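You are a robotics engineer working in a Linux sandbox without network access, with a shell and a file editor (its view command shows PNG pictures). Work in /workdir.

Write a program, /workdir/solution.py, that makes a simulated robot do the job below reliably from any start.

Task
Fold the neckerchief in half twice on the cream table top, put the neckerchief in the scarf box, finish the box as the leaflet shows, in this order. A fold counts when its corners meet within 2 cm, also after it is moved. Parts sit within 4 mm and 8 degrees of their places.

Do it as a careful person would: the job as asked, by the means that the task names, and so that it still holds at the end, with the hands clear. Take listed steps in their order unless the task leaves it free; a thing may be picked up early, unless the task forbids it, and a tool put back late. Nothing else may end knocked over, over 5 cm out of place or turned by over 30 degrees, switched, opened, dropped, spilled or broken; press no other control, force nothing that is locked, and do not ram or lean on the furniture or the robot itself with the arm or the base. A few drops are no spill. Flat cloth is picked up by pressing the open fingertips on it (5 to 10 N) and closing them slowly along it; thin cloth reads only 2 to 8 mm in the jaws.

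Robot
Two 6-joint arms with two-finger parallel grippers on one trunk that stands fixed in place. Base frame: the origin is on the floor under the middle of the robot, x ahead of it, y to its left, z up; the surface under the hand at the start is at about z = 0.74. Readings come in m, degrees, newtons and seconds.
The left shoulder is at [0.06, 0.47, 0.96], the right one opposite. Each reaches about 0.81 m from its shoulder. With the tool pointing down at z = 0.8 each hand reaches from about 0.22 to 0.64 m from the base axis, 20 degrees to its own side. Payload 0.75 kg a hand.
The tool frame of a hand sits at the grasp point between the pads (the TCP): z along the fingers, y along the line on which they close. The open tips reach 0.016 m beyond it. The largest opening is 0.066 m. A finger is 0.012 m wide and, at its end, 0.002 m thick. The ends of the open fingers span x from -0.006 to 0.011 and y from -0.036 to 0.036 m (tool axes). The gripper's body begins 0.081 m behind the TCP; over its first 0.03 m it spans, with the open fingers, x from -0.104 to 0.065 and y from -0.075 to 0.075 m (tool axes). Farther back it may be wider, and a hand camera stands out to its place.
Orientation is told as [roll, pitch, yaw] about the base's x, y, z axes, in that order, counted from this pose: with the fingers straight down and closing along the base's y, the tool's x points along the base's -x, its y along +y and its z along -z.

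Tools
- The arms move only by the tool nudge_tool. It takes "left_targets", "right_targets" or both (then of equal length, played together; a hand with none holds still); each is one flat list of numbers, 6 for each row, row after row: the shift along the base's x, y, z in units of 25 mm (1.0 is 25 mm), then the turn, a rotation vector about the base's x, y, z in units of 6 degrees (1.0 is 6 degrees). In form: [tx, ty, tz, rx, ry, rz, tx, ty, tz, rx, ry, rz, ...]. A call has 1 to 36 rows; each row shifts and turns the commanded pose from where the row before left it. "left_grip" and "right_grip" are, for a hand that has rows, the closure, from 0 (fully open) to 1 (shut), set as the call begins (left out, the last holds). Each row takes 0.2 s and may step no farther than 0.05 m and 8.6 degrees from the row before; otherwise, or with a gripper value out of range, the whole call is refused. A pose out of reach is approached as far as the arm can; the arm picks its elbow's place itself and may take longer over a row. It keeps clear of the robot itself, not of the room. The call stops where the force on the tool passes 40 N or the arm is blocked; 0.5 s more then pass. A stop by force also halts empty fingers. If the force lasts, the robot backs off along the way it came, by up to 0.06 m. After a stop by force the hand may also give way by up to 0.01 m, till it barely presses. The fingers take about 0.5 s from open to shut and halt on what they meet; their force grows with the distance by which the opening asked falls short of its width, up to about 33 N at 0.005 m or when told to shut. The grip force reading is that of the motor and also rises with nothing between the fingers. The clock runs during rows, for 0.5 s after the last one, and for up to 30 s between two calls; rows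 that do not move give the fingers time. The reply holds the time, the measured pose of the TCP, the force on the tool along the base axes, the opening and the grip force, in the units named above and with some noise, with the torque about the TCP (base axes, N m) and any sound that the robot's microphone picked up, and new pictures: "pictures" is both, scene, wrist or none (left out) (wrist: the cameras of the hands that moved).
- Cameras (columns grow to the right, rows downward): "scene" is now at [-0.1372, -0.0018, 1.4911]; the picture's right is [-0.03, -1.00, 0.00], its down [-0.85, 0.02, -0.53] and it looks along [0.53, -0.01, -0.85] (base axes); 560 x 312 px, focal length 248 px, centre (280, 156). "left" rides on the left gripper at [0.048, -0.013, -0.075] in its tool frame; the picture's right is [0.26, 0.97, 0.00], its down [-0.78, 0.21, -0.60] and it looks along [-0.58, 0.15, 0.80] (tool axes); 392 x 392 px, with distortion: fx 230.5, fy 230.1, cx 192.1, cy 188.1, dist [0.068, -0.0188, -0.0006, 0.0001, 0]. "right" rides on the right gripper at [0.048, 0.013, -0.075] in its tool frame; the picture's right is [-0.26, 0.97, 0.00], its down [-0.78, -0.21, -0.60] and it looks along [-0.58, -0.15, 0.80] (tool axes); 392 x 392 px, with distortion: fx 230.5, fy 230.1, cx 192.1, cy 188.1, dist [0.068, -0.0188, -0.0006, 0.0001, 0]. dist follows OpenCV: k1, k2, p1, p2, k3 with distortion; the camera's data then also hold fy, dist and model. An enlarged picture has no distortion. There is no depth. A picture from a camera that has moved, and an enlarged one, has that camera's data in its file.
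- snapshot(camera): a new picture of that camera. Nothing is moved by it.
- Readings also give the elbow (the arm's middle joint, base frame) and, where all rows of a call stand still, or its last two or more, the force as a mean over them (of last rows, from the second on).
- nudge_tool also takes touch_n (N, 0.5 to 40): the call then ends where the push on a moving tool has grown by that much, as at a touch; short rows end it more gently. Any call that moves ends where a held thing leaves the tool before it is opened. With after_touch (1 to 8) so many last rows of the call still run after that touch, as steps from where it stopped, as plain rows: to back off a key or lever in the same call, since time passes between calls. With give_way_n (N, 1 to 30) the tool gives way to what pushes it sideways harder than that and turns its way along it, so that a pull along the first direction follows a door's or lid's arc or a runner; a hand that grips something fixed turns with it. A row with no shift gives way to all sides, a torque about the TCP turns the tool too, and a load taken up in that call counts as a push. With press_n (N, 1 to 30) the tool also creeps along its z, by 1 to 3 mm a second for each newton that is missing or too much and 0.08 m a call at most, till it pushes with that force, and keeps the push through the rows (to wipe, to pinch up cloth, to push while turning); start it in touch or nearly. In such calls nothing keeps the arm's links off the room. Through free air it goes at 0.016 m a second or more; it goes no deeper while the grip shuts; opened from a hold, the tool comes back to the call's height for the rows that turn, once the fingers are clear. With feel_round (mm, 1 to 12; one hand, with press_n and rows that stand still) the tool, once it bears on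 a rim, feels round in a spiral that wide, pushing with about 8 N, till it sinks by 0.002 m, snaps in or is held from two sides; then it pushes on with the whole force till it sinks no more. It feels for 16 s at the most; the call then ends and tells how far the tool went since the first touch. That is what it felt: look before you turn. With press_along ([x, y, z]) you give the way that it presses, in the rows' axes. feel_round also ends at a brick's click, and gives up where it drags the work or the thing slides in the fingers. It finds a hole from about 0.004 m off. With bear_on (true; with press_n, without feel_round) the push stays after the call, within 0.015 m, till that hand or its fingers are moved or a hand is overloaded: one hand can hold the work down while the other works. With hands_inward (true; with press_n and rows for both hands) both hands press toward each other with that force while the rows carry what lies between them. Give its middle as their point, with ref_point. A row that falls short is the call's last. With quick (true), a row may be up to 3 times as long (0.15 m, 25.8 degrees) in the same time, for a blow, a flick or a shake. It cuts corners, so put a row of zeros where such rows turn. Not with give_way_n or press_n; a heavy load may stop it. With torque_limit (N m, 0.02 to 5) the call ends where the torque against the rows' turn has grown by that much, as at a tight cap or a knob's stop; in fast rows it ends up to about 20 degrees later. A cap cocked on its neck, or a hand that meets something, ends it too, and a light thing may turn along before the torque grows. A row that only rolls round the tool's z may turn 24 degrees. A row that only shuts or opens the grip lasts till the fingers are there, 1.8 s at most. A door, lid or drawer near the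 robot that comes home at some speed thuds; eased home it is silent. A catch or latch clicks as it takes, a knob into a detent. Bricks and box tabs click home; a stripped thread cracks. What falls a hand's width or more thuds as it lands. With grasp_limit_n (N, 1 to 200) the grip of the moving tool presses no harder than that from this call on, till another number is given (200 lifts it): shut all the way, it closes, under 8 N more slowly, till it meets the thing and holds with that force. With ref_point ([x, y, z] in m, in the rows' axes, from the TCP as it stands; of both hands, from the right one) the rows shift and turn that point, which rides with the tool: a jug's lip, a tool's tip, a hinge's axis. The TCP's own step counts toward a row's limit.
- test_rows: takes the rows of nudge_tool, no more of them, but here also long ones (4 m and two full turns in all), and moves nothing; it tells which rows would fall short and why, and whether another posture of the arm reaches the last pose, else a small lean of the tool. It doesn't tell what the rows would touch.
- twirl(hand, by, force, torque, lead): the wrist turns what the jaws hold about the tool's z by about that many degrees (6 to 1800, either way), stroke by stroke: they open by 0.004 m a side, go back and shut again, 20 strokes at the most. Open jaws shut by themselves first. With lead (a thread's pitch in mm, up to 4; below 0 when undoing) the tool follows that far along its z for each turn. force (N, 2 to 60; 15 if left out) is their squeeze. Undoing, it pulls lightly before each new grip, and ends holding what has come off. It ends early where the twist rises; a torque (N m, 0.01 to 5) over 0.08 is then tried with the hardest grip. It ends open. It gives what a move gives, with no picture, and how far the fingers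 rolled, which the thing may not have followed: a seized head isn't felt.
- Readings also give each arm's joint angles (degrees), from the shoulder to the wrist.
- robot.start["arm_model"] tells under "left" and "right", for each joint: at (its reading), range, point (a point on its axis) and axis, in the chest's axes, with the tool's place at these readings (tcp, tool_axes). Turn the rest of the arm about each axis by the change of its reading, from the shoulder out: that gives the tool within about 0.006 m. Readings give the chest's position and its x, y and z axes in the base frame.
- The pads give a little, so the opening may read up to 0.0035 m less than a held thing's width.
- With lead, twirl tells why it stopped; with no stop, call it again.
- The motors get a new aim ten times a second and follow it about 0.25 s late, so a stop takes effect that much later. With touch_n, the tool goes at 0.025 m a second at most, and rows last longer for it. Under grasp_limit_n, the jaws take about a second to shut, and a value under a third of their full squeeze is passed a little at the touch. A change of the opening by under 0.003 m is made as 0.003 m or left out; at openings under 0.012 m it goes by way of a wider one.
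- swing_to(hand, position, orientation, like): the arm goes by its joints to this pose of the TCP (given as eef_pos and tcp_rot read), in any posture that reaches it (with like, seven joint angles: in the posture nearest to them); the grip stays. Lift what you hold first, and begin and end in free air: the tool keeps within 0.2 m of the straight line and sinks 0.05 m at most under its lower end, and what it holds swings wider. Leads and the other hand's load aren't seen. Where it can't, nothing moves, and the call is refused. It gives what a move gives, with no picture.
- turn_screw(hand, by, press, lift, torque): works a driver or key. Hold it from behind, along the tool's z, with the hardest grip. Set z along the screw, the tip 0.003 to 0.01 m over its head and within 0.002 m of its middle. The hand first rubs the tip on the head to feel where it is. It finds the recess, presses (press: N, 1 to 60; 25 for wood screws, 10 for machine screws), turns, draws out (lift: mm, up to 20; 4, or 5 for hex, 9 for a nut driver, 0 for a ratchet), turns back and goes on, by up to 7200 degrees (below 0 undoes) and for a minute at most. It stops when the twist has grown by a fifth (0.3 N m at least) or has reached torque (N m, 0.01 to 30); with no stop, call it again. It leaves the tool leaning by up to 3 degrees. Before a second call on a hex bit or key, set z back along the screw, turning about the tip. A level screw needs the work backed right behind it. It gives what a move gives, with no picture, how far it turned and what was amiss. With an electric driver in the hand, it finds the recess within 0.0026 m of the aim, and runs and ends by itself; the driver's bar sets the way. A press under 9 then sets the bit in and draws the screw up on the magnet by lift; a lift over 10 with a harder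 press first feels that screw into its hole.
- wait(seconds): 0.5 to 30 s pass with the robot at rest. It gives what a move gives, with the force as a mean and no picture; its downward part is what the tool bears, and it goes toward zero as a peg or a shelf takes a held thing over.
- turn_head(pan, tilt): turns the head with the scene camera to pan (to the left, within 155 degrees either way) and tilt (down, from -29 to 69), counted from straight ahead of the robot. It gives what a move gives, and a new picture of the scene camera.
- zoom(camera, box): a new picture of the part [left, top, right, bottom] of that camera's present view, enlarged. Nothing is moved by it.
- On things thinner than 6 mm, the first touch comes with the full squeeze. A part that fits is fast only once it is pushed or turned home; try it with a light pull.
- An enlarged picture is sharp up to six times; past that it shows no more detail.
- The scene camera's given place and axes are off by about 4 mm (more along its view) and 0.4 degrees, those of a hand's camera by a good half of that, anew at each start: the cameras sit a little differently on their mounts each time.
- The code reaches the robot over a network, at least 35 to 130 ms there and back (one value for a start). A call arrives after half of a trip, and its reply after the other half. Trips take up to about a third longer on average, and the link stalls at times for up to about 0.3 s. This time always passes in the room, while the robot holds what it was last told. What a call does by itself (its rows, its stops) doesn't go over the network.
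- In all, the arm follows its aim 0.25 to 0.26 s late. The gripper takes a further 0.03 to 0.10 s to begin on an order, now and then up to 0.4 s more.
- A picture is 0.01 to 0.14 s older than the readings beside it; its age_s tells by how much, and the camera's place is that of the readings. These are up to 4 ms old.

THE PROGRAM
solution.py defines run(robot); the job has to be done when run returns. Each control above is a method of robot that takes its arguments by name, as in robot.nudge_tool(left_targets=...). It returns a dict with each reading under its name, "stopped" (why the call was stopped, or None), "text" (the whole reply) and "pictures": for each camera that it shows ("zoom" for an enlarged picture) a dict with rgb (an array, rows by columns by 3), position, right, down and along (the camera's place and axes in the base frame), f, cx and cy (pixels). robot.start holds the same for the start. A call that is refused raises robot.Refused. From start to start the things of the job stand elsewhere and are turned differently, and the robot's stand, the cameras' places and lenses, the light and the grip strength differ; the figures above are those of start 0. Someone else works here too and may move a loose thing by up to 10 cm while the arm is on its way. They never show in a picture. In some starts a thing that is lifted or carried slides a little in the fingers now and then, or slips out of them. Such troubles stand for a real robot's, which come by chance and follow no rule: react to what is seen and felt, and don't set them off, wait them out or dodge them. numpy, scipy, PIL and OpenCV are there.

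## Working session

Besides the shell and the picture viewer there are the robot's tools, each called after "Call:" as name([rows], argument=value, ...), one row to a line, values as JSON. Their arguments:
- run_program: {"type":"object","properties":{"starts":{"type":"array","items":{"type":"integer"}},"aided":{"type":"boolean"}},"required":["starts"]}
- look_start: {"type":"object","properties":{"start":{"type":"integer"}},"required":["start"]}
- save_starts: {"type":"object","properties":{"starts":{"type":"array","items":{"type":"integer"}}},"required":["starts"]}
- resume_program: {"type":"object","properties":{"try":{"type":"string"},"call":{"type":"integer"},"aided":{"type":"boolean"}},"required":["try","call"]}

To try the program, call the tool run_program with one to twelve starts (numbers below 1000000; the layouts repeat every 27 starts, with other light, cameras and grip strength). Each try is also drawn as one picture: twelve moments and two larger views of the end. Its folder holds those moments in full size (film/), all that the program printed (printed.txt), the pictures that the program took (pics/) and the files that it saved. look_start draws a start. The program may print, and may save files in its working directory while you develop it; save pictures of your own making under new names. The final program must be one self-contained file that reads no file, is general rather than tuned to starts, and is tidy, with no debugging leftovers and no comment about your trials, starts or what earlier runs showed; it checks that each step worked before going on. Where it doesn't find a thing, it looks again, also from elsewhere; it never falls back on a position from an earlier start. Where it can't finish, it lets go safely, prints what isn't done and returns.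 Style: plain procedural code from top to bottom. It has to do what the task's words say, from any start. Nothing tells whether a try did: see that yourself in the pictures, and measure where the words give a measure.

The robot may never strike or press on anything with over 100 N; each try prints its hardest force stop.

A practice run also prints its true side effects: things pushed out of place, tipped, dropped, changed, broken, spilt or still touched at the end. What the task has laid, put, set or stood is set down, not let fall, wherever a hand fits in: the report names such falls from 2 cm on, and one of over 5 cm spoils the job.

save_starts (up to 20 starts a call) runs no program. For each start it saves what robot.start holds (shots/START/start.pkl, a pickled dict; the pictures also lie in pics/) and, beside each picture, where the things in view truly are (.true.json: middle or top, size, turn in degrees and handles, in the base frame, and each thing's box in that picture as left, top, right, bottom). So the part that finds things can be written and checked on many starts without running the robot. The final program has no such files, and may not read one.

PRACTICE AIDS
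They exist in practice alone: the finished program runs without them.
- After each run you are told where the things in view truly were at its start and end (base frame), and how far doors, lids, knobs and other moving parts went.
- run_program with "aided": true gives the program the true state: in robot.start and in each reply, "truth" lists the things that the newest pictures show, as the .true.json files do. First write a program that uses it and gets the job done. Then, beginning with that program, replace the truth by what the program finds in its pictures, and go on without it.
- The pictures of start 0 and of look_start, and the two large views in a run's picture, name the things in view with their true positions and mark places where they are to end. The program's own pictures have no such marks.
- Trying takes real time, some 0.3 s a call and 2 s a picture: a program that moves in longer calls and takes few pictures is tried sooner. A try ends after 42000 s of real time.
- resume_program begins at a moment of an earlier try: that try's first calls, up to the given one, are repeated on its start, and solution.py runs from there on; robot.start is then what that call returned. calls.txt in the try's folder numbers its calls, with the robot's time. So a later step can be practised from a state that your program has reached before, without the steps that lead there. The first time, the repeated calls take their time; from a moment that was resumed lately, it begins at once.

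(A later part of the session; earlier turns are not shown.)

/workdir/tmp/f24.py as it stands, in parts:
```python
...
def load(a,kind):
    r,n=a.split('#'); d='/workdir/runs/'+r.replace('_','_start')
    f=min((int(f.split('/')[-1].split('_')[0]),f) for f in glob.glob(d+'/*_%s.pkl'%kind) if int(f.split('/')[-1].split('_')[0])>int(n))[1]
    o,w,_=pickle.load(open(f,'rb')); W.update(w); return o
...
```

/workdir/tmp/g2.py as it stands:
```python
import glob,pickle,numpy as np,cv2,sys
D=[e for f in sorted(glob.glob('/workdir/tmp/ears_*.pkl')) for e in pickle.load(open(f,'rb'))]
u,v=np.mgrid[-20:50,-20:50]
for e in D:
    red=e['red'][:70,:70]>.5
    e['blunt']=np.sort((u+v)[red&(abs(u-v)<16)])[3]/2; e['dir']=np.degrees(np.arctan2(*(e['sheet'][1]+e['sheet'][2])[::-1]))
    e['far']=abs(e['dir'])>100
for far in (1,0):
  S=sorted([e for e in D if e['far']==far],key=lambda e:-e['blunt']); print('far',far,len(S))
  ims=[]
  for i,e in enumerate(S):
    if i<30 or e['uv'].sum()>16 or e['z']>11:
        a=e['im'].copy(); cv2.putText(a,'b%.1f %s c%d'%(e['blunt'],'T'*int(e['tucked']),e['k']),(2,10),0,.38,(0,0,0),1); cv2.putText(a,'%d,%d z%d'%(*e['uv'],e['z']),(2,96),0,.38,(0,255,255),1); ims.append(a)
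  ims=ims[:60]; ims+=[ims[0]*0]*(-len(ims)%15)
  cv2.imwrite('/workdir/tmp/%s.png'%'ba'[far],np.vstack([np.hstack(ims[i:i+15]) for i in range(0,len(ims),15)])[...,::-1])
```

View /workdir/tmp/a.png

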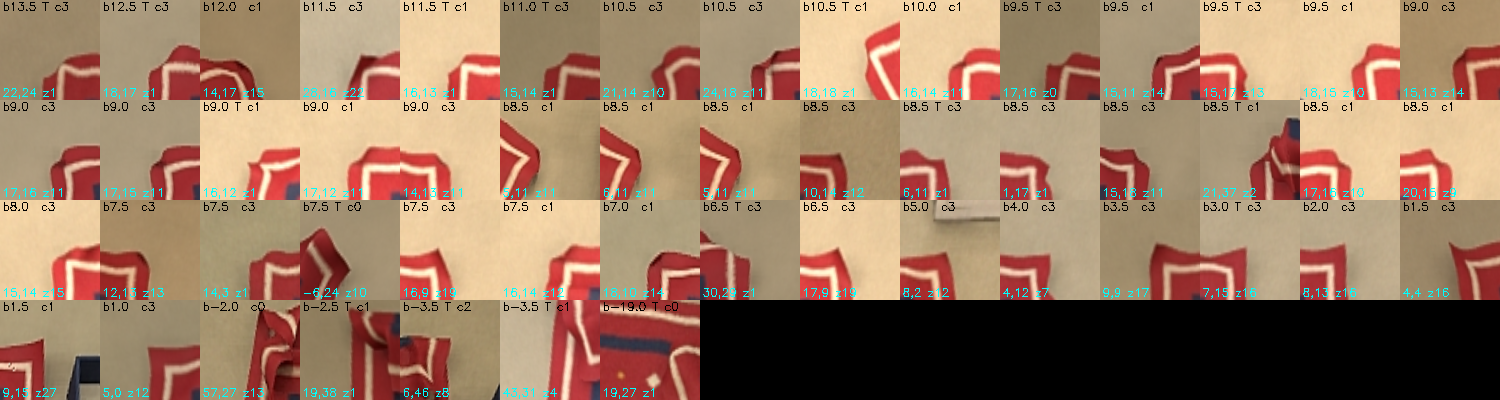

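View /workdir/tmp/b.png

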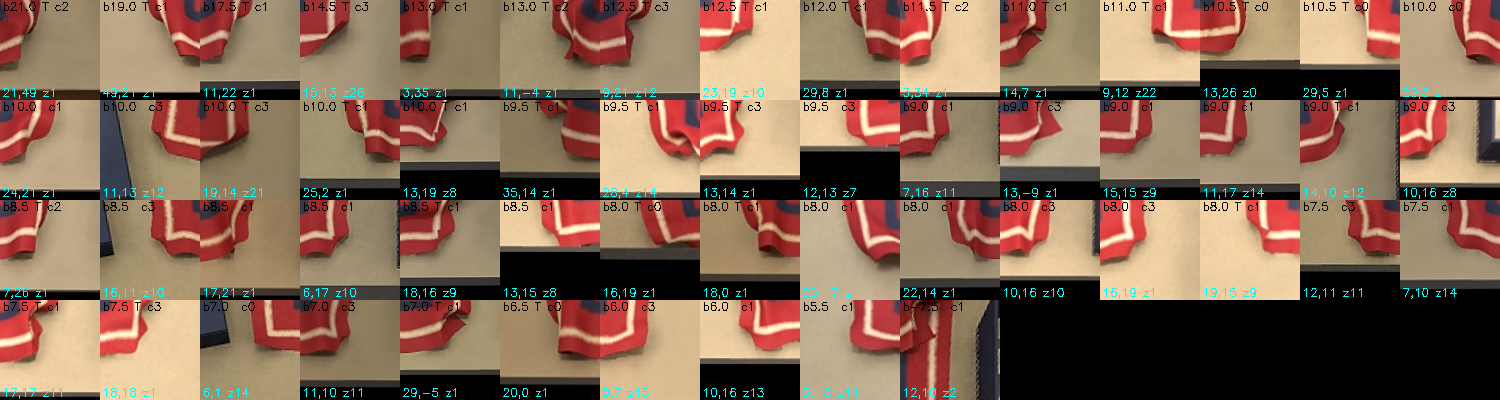

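```bash
cd /workdir; cat >> tmp/g2.py <<'EOF'
for e in D:
    if e['blunt']>=7 and not e['tucked']:
        w=pickle.load(open(e['f'],'rb'))[1]
        print(e['f'].split('/')[-2][:3]+'_'+e['f'].split('start')[1][:-10],'t%d'%w['reply']['time_s'],'far' if e['far'] else 'near','c%d'%e['k'],e['uv'].round(),'z%d'%e['z'],'b%.1f miss %.2f'%(e['blunt'],e['miss']),e['sheet'][0].round(2),round(e['dir']),'open %.2f'%e['open'])
EOF
python3 tmp/g2.py
```

```text
far 1 226
far 0 234
125_108/197 t311 far c3 [0. 4.] z1 b7.5 miss 0.04 [0.63 0.18] -136 open 0.97
125_108/197 t311 near c0 [30.  3.] z1 b10.0 miss 0.16 [0.25 0.19] -51 open 0.97
125_108/197 t311 near c1 [24. 22.] z1 b10.0 miss 0.29 [ 0.25 -0.19] 48 open 0.97
125_109/193 t301 far c3 [4. 2.] z1 b7.0 miss 0.02 [ 0.62 -0.19] 135 open 0.92
125_111/270 t457 far c2 [2. 6.] z1 b7.5 miss 0.05 [ 0.63 -0.17] 138 open 0.89
125_112/467 t779 far c1 [18. 11.] z14 b7.0 miss 0.04 [0.63 0.24] -141 open 0.97
125_113/192 t322 near c3 [12. 13.] z12 b10.0 miss 0.06 [0.34 0.12] -55 open 0.73
125_113/225 t383 near c0 [7. 1.] z14 b7.0 miss 0.03 [0.29 0.11] -46 open 0.81
125_113/257 t440 near c3 [16. 11.] z10 b8.5 miss 0.07 [0.3 0.1] -48 open 0.78
125_113/288 t491 near c3 [13. 11.] z11 b7.5 miss 0.09 [0.23 0.1 ] -43 open 0.95
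125_115/363 t654 far c1 [14. 17.] z15 b12.0 miss 0.14 [ 0.63 -0.15] 148 open 0.89
125_116/304 t515 far c0 [3. 3.] z1 b7.0 miss 0.07 [ 0.56 -0.21] 125 open 0.80
125_116/325 t550 far c0 [4. 3.] z1 b7.0 miss 0.07 [ 0.56 -0.21] 125 open 0.80
125_116/413 t691 far c0 [4. 3.] z1 b7.0 miss 0.05 [ 0.63 -0.18] 137 open 0.87
125_116/545 t914 far c1 [6. 2.] z1 b7.0 miss 0.07 [0.62 0.19] -134 open 0.96
125_116/545 t914 near c3 [11. 11.] z11 b7.0 miss 0.08 [ 0.24 -0.19] 45 open 0.96
125_117/526 t934 near c1 [4. 7.] z1 b7.0 miss 0.06 [ 0.28 -0.18] 45 open 0.80
125_130/349 t571 far c2 [4. 5.] z2 b7.0 miss 0.05 [ 0.62 -0.26] 133 open 0.98
125_130/357 t582 far c2 [4. 5.] z2 b7.0 miss 0.05 [ 0.62 -0.26] 133 open 0.98
125_130/388 t630 far c3 [5. 3.] z3 b7.0 miss 0.04 [0.63 0.14] -136 open 0.97
125_133/291 t513 far c3 [ 0. 10.] z1 b8.0 miss 0.05 [0.62 0.18] -135 open 0.97
126_118/351 t623 far c2 [8. 3.] z1 b7.0 miss 0.05 [0.63 0.15] -136 open 0.95
126_118/444 t783 far c3 [22. 14.] z10 b10.5 miss 0.18 [0.62 0.16] -129 open 0.84
126_119/437 t636 far c3 [2. 9.] z1 b7.0 miss 0.06 [ 0.63 -0.17] 137 open 0.96
126_121/480 t758 far c1 [ 5. 12.] z11 b8.5 miss 0.05 [ 0.52 -0.21] 105 open 0.85
126_121/499 t793 far c1 [ 6. 11.] z11 b8.5 miss 0.05 [ 0.54 -0.2 ] 112 open 0.85
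126_121/518 t824 far c1 [ 6. 12.] z11 b8.5 miss 0.04 [ 0.54 -0.2 ] 112 open 0.87
126_122/277 t423 near c2 [8. 5.] z1 b8.5 miss 0.06 [0.23 0.19] -46 open 0.98
126_124/244 t406 far c3 [11. 14.] z12 b8.5 miss 0.06 [ 0.63 -0.25] 135 open 0.97
126_124/464 t728 far c3 [8. 7.] z6 b7.0 miss 0.10 [0.59 0.15] -133 open 0.95
126_125/380 t608 far c3 [13. 13.] z13 b7.5 miss 0.07 [ 0.63 -0.19] 136 open 0.97
126_125/524 t833 far c3 [16. 13.] z14 b9.0 miss 0.04 [0.59 0.21] -128 open 0.95
126_125/524 t833 far c0 [9. 5.] z2 b8.0 miss 0.07 [ 0.63 -0.19] 140 open 0.95
126_125/524 t833 near c1 [18. 21.] z1 b8.5 miss 0.25 [ 0.25 -0.21] 48 open 0.95
126_127/469 t794 far c3 [14.  4.] z1 b7.5 miss 0.08 [0.63 0.18] -137 open 0.93
126_128/284 t500 near c1 [0. 8.] z9 b7.5 miss 0.05 [ 0.3  -0.12] 49 open 0.80
126_128/399 t716 near c1 [ 7. 16.] z11 b9.0 miss 0.08 [ 0.25 -0.12] 48 open 0.82
126_128/459 t819 near c1 [ 7. 18.] z10 b8.5 miss 0.09 [ 0.26 -0.12] 48 open 0.83
127_134/1188 t2141 far c2 [13.  1.] z1 b7.0 miss 0.07 [0.62 0.2 ] -136 open 0.95
127_134/1291 t2320 far c3 [ 2. 18.] z1 b8.5 miss 0.08 [ 0.64 -0.19] 140 open 0.95
127_134/432 t849 far c0 [11.  3.] z1 b7.0 miss 0.06 [0.62 0.13] -147 open 0.81
127_134/432 t849 near c3 [7. 1.] z1 b8.0 miss 0.14 [0.23 0.19] -50 open 0.81
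127_134/463 t912 near c1 [26. -8.] z1 b8.0 miss 0.28 [0.31 0.16] -52 open 0.77
127_134/674 t1251 far c3 [29. 16.] z22 b11.5 miss 0.10 [0.64 0.18] -140 open 0.95
127_137/1107 t2142 near c1 [14. 19.] z1 b9.5 miss 0.11 [0.26 0.26] -49 open 0.81
127_137/306 t585 near c1 [17. 11.] z1 b8.5 miss 0.06 [0.24 0.26] -49 open 0.92
127_137/374 t717 near c1 [7. 8.] z12 b8.0 miss 0.04 [0.3  0.28] -48 open 0.79
127_137/405 t773 near c1 [18.  9.] z10 b9.5 miss 0.13 [0.24 0.26] -49 open 0.96
127_137/492 t957 far c2 [7. 6.] z1 b7.0 miss 0.05 [ 0.58 -0.15] 115 open 0.87
127_137/511 t992 far c2 [0. 9.] z1 b8.0 miss 0.31 [ 0.6  -0.12] 134 open 0.86
127_137/607 t1191 near c1 [11.  7.] z1 b9.0 miss 0.10 [0.28 0.26] -47 open 0.80
127_137/779 t1522 near c1 [18.  5.] z1 b9.0 miss 0.10 [0.24 0.26] -50 open 0.85
127_137/987 t1902 far c3 [15. 14.] z15 b8.5 miss 0.03 [ 0.61 -0.13] 130 open 0.93
127_142/1030 t1882 far c0 [6. 4.] z1 b7.5 miss 0.06 [0.64 0.18] -141 open 0.94
127_142/1030 t1882 far c3 [15. 18.] z11 b8.5 miss 0.09 [ 0.61 -0.2 ] 132 open 0.94
127_142/1030 t1882 near c1 [ 7. 11.] z14 b7.5 miss 0.11 [0.24 0.19] -46 open 0.94
127_142/1066 t1948 far c3 [18. 17.] z11 b9.0 miss 0.12 [0.6  0.15] -130 open 0.87
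127_142/1087 t1987 far c3 [17. 16.] z11 b9.0 miss 0.12 [0.6  0.15] -130 open 0.88
127_142/1118 t2042 near c1 [16. 16.] z9 b9.0 miss 0.07 [ 0.25 -0.18] 45 open 0.78
127_142/1139 t2076 near c1 [11. 17.] z14 b9.0 miss 0.10 [ 0.25 -0.19] 48 open 0.78
127_142/1301 t2421 far c3 [24. 18.] z11 b10.5 miss 0.10 [0.62 0.18] -133 open 0.90
127_142/801 t1454 near c1 [23. 15.] z1 b8.0 miss 0.22 [0.24 0.18] -43 open 0.94
127_142/866 t1562 far c1 [15. 11.] z14 b9.5 miss 0.12 [0.62 0.2 ] -135 open 0.94
127_143/1088 t2001 near c3 [10. 17.] z10 b8.0 miss 0.12 [ 0.24 -0.22] 45 open 0.94
127_143/1088 t2001 far c1 [16. 15.] z11 b10.0 miss 0.12 [0.62 0.15] -137 open 0.94
127_143/1326 t2484 far c1 [18. 16.] z10 b8.5 miss 0.09 [ 0.61 -0.19] 140 open 0.82
127_143/294 t552 far c3 [17. 10.] z19 b7.5 miss 0.06 [ 0.63 -0.16] 140 open 0.95
127_143/294 t552 near c1 [13. 16.] z8 b8.5 miss 0.12 [0.21 0.17] -32 open 0.95
127_143/412 t784 far c0 [6. 2.] z1 b7.0 miss 0.06 [ 0.6  -0.21] 121 open 0.90
127_143/412 t784 far c1 [18. 12.] z11 b9.0 miss 0.10 [0.64 0.17] -136 open 0.90
127_143/433 t822 far c1 [16. 14.] z12 b7.5 miss 0.16 [0.64 0.17] -136 open 0.90
127_143/473 t898 near c3 [17. 19.] z1 b8.0 miss 0.09 [ 0.3 -0.2] 56 open 0.75
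127_143/543 t1018 far c0 [ 4. -1.] z1 b7.5 miss 0.08 [0.62 0.21] -135 open 0.96
127_143/543 t1018 far c3 [15. 13.] z11 b9.0 miss 0.10 [ 0.63 -0.18] 137 open 0.96
127_143/734 t1372 far c3 [16. 15.] z15 b8.0 miss 0.10 [0.61 0.19] -132 open 0.91
127_143/902 t1664 far c1 [18. 15.] z10 b9.5 miss 0.12 [0.6  0.17] -130 open 0.95
127_143/902 t1664 near c3 [10. 16.] z8 b9.0 miss 0.13 [ 0.24 -0.24] 48 open 0.95
127_143/996 t1832 far c1 [20. 16.] z9 b8.5 miss 0.08 [ 0.63 -0.21] 139 open 0.97
127_143/996 t1832 near c3 [12. 13.] z7 b9.5 miss 0.11 [0.21 0.14] -40 open 0.97
127_143/996 t1832 far c2 [ 9. -2.] z1 b8.5 miss 0.15 [0.6  0.18] -132 open 0.97
```

```bash
cd /workdir; cat > tmp/g3.py <<'EOF'
import glob,pickle,numpy as np,cv2,sys
D=[e for f in sorted(glob.glob('/workdir/tmp/ears_*.pkl')) for e in pickle.load(open(f,'rb'))]
u,v=np.mgrid[-20:50,-20:50]
for e in D:
    red=e['red'][:70,:70]>.5
    e['dir']=np.degrees(np.arctan2(*(e['sheet'][1]+e['sheet'][2])[::-1])); e['far']=abs(e['dir'])>100
    a,b=red.argmax(1)-20,red.argmax(0)-20
    e['ev'],e['eu']=np.median(a[40:56]),np.median(b[40:56])
    e['sv'],e['su']=np.median(a[56:70]),np.median(b[56:70])
    e['blunt']=np.sort((u+v)[red&(abs(u-v)<16)])[3]/2
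    e['rel']=e['blunt']-(e['eu']+e['ev'])/2
    U,V=u-e['eu'],v-e['ev']; m=(U>=0)&(V>=0)&(U+V<14); e['fill']=red[m].mean()
    e['ear']=e['z']>6.5 and e['uv'].sum()>20
for far in (1,0):
  S=sorted([e for e in D if e['far']==far and not e['tucked']],key=lambda e:-(e['rel']+e['blunt'])); print('far',far,len(S))
  for i,e in enumerate(S):
    if i<34 or e['ear']: print(i,'EAR' if e['ear'] else '   ','c%d'%e['k'],e['uv'].round(),'z%d'%e['z'],'b%.1f rel %.1f fill %.2f e %d %d s %d %d miss %.2f'%(e['blunt'],e['rel'],e['fill'],e['eu'],e['ev'],e['su'],e['sv'],e['miss']))
EOF
python3 tmp/g3.py
```

```text
far 1 204
0 EAR c3 [22. 14.] z10 b10.5 rel 9.0 fill 0.00 e 1 2 s 4 3 miss 0.18
1 EAR c1 [18. 15.] z10 b9.5 rel 9.5 fill 0.00 e -1 1 s 4 2 miss 0.12
2 EAR c1 [14. 17.] z15 b12.0 rel 6.5 fill 0.09 e 4 7 s 3 1 miss 0.14
3 EAR c1 [16. 15.] z11 b10.0 rel 8.5 fill 0.00 e 1 2 s 2 3 miss 0.12
4 EAR c3 [29. 16.] z22 b11.5 rel 6.5 fill 0.05 e 6 4 s 0 2 miss 0.10
5 EAR c3 [24. 18.] z11 b10.5 rel 7.5 fill 0.00 e 4 2 s 1 2 miss 0.10
6 EAR c1 [18. 12.] z11 b9.0 rel 8.2 fill 0.00 e 0 1 s 0 3 miss 0.10
7 EAR c3 [17. 16.] z11 b9.0 rel 8.0 fill 0.00 e 1 1 s 3 3 miss 0.12
8     c2 [0. 9.] z1 b8.0 rel 8.5 fill 0.00 e 0 -1 s 1 3 miss 0.31
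9 EAR c3 [18. 17.] z11 b9.0 rel 7.2 fill 0.00 e 1 2 s 2 3 miss 0.12
10 EAR c3 [16. 13.] z14 b9.0 rel 6.5 fill 0.10 e 3 2 s 3 2 miss 0.04
11 EAR c1 [18. 16.] z10 b8.5 rel 7.0 fill 0.01 e 3 0 s 4 2 miss 0.09
12 EAR c1 [20. 16.] z9 b8.5 rel 7.0 fill 0.00 e 2 1 s 4 4 miss 0.08
13     c2 [ 9. -2.] z1 b8.5 rel 6.8 fill 0.06 e 0 3 s 4 2 miss 0.15
14     c1 [ 6. 11.] z11 b8.5 rel 6.5 fill 0.10 e 2 2 s 2 0 miss 0.05
15     c1 [ 6. 12.] z11 b8.5 rel 6.5 fill 0.10 e 2 2 s 2 0 miss 0.04
16     c1 [ 5. 12.] z11 b8.5 rel 6.2 fill 0.23 e 1 3 s 2 1 miss 0.05
17     c3 [ 0. 10.] z1 b8.0 rel 6.5 fill 0.10 e 0 3 s 1 3 miss 0.05
18 EAR c3 [15. 13.] z11 b9.0 rel 5.5 fill 0.33 e 2 5 s 2 3 miss 0.10
19 EAR c1 [16. 14.] z12 b7.5 rel 6.8 fill 0.08 e -1 2 s 0 1 miss 0.16
20 EAR c3 [15. 14.] z15 b8.5 rel 5.5 fill 0.26 e 3 3 s 3 2 miss 0.03
21 EAR c3 [15. 18.] z11 b8.5 rel 5.5 fill 0.21 e 1 5 s 3 4 miss 0.09
22 EAR c1 [15. 11.] z14 b9.5 rel 4.5 fill 0.55 e 6 4 s 0 3 miss 0.12
23     c3 [14.  4.] z1 b7.5 rel 6.2 fill 0.09 e 1 1 s 2 2 miss 0.08
24 EAR c3 [16. 15.] z15 b8.0 rel 5.2 fill 0.27 e 2 3 s 0 4 miss 0.10
25 EAR c3 [11. 14.] z12 b8.5 rel 4.5 fill 0.47 e 3 5 s 4 5 miss 0.06
26     c0 [9. 5.] z2 b8.0 rel 5.0 fill 0.23 e 1 5 s 1 4 miss 0.07
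27     c3 [ 2. 18.] z1 b8.5 rel 4.0 fill 0.50 e 5 4 s 2 1 miss 0.08
28 EAR c1 [18. 11.] z14 b7.0 rel 5.0 fill 0.37 e 2 2 s 4 3 miss 0.04
29     c2 [4. 5.] z2 b7.0 rel 5.0 fill 0.28 e 3 1 s 3 2 miss 0.05
30     c2 [4. 5.] z2 b7.0 rel 5.0 fill 0.28 e 3 1 s 3 2 miss 0.05
31     c3 [2. 9.] z1 b7.0 rel 5.0 fill 0.20 e 3 1 s 3 1 miss 0.06
32     c0 [6. 4.] z1 b7.5 rel 4.5 fill 0.50 e 3 3 s 3 3 miss 0.06
33 EAR c3 [17. 10.] z19 b7.5 rel 4.5 fill 0.35 e 2 4 s 3 3 miss 0.06
35 EAR c3 [13. 13.] z13 b7.5 rel 4.0 fill 0.61 e 3 4 s 4 3 miss 0.07
57 EAR c3 [17. 10.] z19 b6.5 rel 3.2 fill 0.52 e 2 4 s 2 3 miss 0.07
155 EAR c0 [57. 27.] z13 b-2.0 rel 6.2 fill 0.93 e -20 3 s -20 3 miss 0.34
184 EAR c1 [ 9. 15.] z27 b1.5 rel -0.5 fill 0.87 e 5 -1 s 3 2 miss 0.02
194 EAR c3 [ 8. 13.] z16 b2.0 rel -2.0 fill 1.00 e 5 3 s 3 3 miss 0.05
far 0 176
0     c1 [24. 22.] z1 b10.0 rel 9.0 fill 0.00 e 2 0 s -2 0 miss 0.29
1 EAR c3 [12. 13.] z12 b10.0 rel 8.8 fill 0.00 e 0 2 s 2 2 miss 0.06
2 EAR c3 [12. 13.] z7 b9.5 rel 8.0 fill 0.00 e 1 2 s 2 2 miss 0.11
3     c1 [14. 19.] z1 b9.5 rel 7.5 fill 0.00 e 0 4 s 1 2 miss 0.11
4     c0 [30.  3.] z1 b10.0 rel 6.5 fill 0.05 e 5 2 s 3 0 miss 0.16
5 EAR c1 [ 7. 16.] z11 b9.0 rel 7.5 fill 0.00 e 1 2 s 1 3 miss 0.08
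6 EAR c1 [16. 16.] z9 b9.0 rel 7.5 fill 0.00 e 1 2 s 3 5 miss 0.07
7 EAR c1 [18.  9.] z10 b9.5 rel 6.5 fill 0.07 e 5 1 s 2 0 miss 0.13
8 EAR c3 [10. 16.] z8 b9.0 rel 6.5 fill 0.04 e 1 4 s 0 3 miss 0.13
9 EAR c1 [11. 17.] z14 b9.0 rel 6.2 fill 0.12 e 0 5 s 2 6 miss 0.10
10     c1 [17. 11.] z1 b8.5 rel 6.5 fill 0.09 e 3 1 s 2 0 miss 0.06
11     c1 [18.  5.] z1 b9.0 rel 6.0 fill 0.17 e 4 2 s 3 -1 miss 0.10
12 EAR c1 [13. 16.] z8 b8.5 rel 6.5 fill 0.07 e 2 2 s 5 3 miss 0.12
13 EAR c3 [16. 11.] z10 b8.5 rel 6.2 fill 0.12 e 3 1 s 3 1 miss 0.07
14     c1 [26. -8.] z1 b8.0 rel 6.8 fill 0.08 e 3 -1 s 1 8 miss 0.28
15     c1 [18. 21.] z1 b8.5 rel 6.0 fill 0.04 e -1 6 s -1 4 miss 0.25
16 EAR c1 [ 7. 18.] z10 b8.5 rel 5.5 fill 0.12 e 2 4 s 1 3 miss 0.09
17     c1 [7. 8.] z12 b8.0 rel 6.0 fill 0.11 e 3 1 s 2 2 miss 0.04
18     c2 [8. 5.] z1 b8.5 rel 5.2 fill 0.23 e 4 2 s 2 1 miss 0.06
19     c1 [11.  7.] z1 b9.0 rel 4.8 fill 0.41 e 1 7 s 2 4 miss 0.10
20     c3 [17. 19.] z1 b8.0 rel 5.8 fill 0.12 e 1 3 s 2 1 miss 0.09
21 EAR c3 [10. 17.] z10 b8.0 rel 5.5 fill 0.14 e 1 4 s 0 4 miss 0.12
22     c1 [23. 15.] z1 b8.0 rel 5.0 fill 0.19 e 4 2 s 2 -2 miss 0.22
23     c1 [0. 8.] z9 b7.5 rel 5.0 fill 0.36 e 1 4 s 2 3 miss 0.05
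24 EAR c3 [13. 11.] z11 b7.5 rel 4.8 fill 0.37 e 4 1 s 3 0 miss 0.09
25     c1 [4. 7.] z1 b7.0 rel 5.0 fill 0.28 e 3 1 s 1 1 miss 0.06
26     c1 [ 7. 11.] z14 b7.5 rel 4.2 fill 0.58 e 2 4 s 3 -1 miss 0.11
27     c3 [7. 1.] z1 b8.0 rel 3.5 fill 0.49 e 4 5 s 4 0 miss 0.14
28 EAR c1 [10. 17.] z13 b6.0 rel 5.5 fill 0.18 e 0 1 s 7 4 miss 0.22
29 EAR c3 [11. 11.] z11 b7.0 rel 4.2 fill 0.53 e 1 4 s 0 3 miss 0.08
30     c0 [7. 1.] z14 b7.0 rel 4.0 fill 0.37 e 3 3 s 2 3 miss 0.03
31     c1 [ 12. -14.] z1 b5.5 rel 4.5 fill 0.21 e 4 -2 s 1 0 miss 0.13
32     c3 [1. 7.] z15 b6.0 rel 3.0 fill 0.65 e 3 3 s 2 1 miss 0.05
33     c3 [-3.  4.] z8 b6.0 rel 3.0 fill 0.50 e 3 3 s 2 3 miss 0.03
```

```bash
cd /workdir; cat tmp/f24.py; cat dev/build.py dev/m_x.py dev/m_t.py; cat dev/ed.py; grep -n "MARK" runs/126_start124/log.txt | head -5; grep -n "^2[34][0-9]" runs/126_start124/calls.txt | cut -c1-100 | tail -14; grep -n "MARK" runs/127_start143/log.txt | head -9;
```

```text
import sys,glob,re,pickle,numpy as np,cv2
G={}; exec(open('/workdir/tmp/final.py').read(),G); W=G['W']; globals().update({k:v for k,v in G.items() if k[0]!='_'})
def load(a,kind):
    r,n=a.split('#'); d='/workdir/runs/'+r.replace('_','_start')
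    f=min((int(f.split('/')[-1].split('_')[0]),f) for f in glob.glob(d+'/*_%s.pkl'%kind) if int(f.split('/')[-1].split('_')[0])>int(n))[1]
    o,w,_=pickle.load(open(f,'rb')); W.update(w); return o
def dot_in(v,xy,h=.008):
    G['hand_view']=lambda h:v
    return middle_dot(xy)
rows=[]
if __name__=='__main__':
  for l in open('/workdir/tmp/f22.txt'):
    a=l.split()[0]
    try: v,xy,out=load(a,'spine')
    except Exception as e: continue
    T=v['tool']; tip=apply(T,[0,0,TIP]); d=dot_in(v,tip[:2]+.019*out)
    if d is None: print(a,'none'); continue
    side=heading(bearing(out)+90); px=project(v,above(d,.008))
    v0=load(a,'close_left')[0]; d0=dot_in(v0,tip[:2]+.019*out); d0=d*np.nan if d0 is None else d0
    rows.append(((tip[:2]-d)@side,'%-13s y %4.1f (hover %4.1f) x %4.1f px %d,%d z %.1f %s'%(a,(tip[:2]-d)@side*1e3,(tip[:2]-d0)@side*1e3,(d-tip[:2])@out*1e3,*px,(tip[2]-W['table'])*1e3,l[l.index('F1'):l.index('F1')+19]+l[l.index(' R'):].rstrip())))
  for r in sorted(rows): print(r[1])
"""build.py main_file [mark.pkl] : concatenates dev/p*.py + main into solution.py"""
import sys,glob,zlib,base64,pickle
parts=sorted(glob.glob('/workdir/dev/p[1-7]*.py'))+['/workdir/dev/p8_dev.py']
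src=''.join(open(p).read() for p in parts)
st={}
for f in sys.argv[2:]:
    b=open(f,'rb').read(); s,n=pickle.loads(b); print(f.split('/')[-2],'resume at call',n)
    s={k:v for k,v in s.items() if k!='overview'}; s['reply']={k:v for k,v in s['reply'].items() if k!='pictures'}
    st[tuple(s['reply']['left_joint angles'])+(s['reply']['time_s'],)]=base64.b64encode(zlib.compress(pickle.dumps((s,n)))).decode()
src+="STATE = %r\n"%st+open("/workdir/dev/x_util.py").read()+open(sys.argv[1]).read()
compile(src,'solution.py','exec')
open('/workdir/solution.py','w').write(src)
def stag(tag):
    c=meet(tag)
    if c is not None: note('REL',(c[:,:2]-c[:,:2].mean(0)).T*1000,'len',c[:,0].mean()-tips('left')[0])
def main(V):
    grips=dict.fromkeys(HANDS,(.1832/2,180))
    note(turn_bar(grips,51))
    note(lay_bar(grips,second_lay(),'B')); stag('laid'); V.append(see_cloth()['view'])
    leave_square(); put_down(); stag('left'); V.append(see_cloth()['view'])
    clear_the_table(); plan=see_cloth(); edges=by_edges(flat_part(plan,[s for s,_ in find_corners(plan,.4)]))
    note('read',read_square(plan,edges[0]) is not None, len(edges[0]))
    sheets=edges[0]; turned={(j,i):flipped(s) for (i,j),s in sheets.items()}
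    sheets=min((sheets,turned),key=lambda told:-np.linalg.det(told[1,1][1:]))
    PEEK[0]=1
    box_square(plan,sheets,0); put_down(); clear_the_table(); stag('boxed'); note(cloth_boxed())
    V.append(look_at(carton_corners('box',W['box']),.02))
run=guarded(main)
def run(robot):
    begin(robot)
    import glob
    v=pickle.load(open(os.environ['VIEW'],'rb'))[0]
    globals()['look_at']=lambda *a,**k:v
    W['left'].setdefault('tint',W['scene']['tint']); W['right'].setdefault('tint',W['scene']['tint'])
    globals()['close_look']=lambda hand,plan,xy,*a:xy
    le=lower_edge
    def l2(*a): le(*a); return .005
    globals()['lower_edge']=l2
    step,*a=next_step([],[]); note(step.__name__); note('RESULT',step(*a)); put_down()
    if os.environ.get('LID'):
        W['box at first']=W['box']+[.024,.012,3]
        lid=flat_frame([.355,W['box'][1]+.32,0]); T=knot_grips('right',lid)[0]; swing({'right':shifted(T,UP*.05)})
        globals()['holds']=lambda *a:True; globals()['lid_in_hand']=lambda *a:None
        put_lid_on(np.linalg.inv(T)@lid); park(*HANDS)
def sub(path,pairs):
    path='/workdir/dev/'+path; s=open(path).read()
    for a,b in pairs:
        if isinstance(a,tuple):
            i=s.index(a[0]); j=s.index(a[1],i) if a[1] else len(s); s=s[:i]+b+s[j:]
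        else:
            assert a in s,a; s=s.replace(a,b)
    open(path,'w').write(s)
46:198 #139 MARK look 139
71:259 #166 MARK PC 166
84:293 #182 MARK PC 182
102:345 #203 MARK PC 203
127:407 #242 MARK look 242
236:236 404.1 s nudge_tool
237:237 406.7 s nudge_tool
238:238 406.8 s snapshot
239:239 407.2 s snapshot
240:240 407.4 s zoom
241:241 407.5 s zoom
242:242 407.6 s zoom
243:243 407.7 s zoom
244:244 410.0 s snapshot
245:245 413.4 s nudge_tool
246:246 415.0 s nudge_tool
247:247 415.7 s nudge_tool
248:248 416.5 s nudge_tool
249:249 417.2 s nudge_tool
5:31 #20 MARK calibrate 20
38:191 #115 MARK look 115
48:225 #135 MARK look 135
71:287 #160 MARK PC 160
84:322 #176 MARK PC 176
102:375 #197 MARK PC 197
127:452 #231 MARK PC 231
152:519 #271 MARK look 271
169:552 #292 MARK look 292
```

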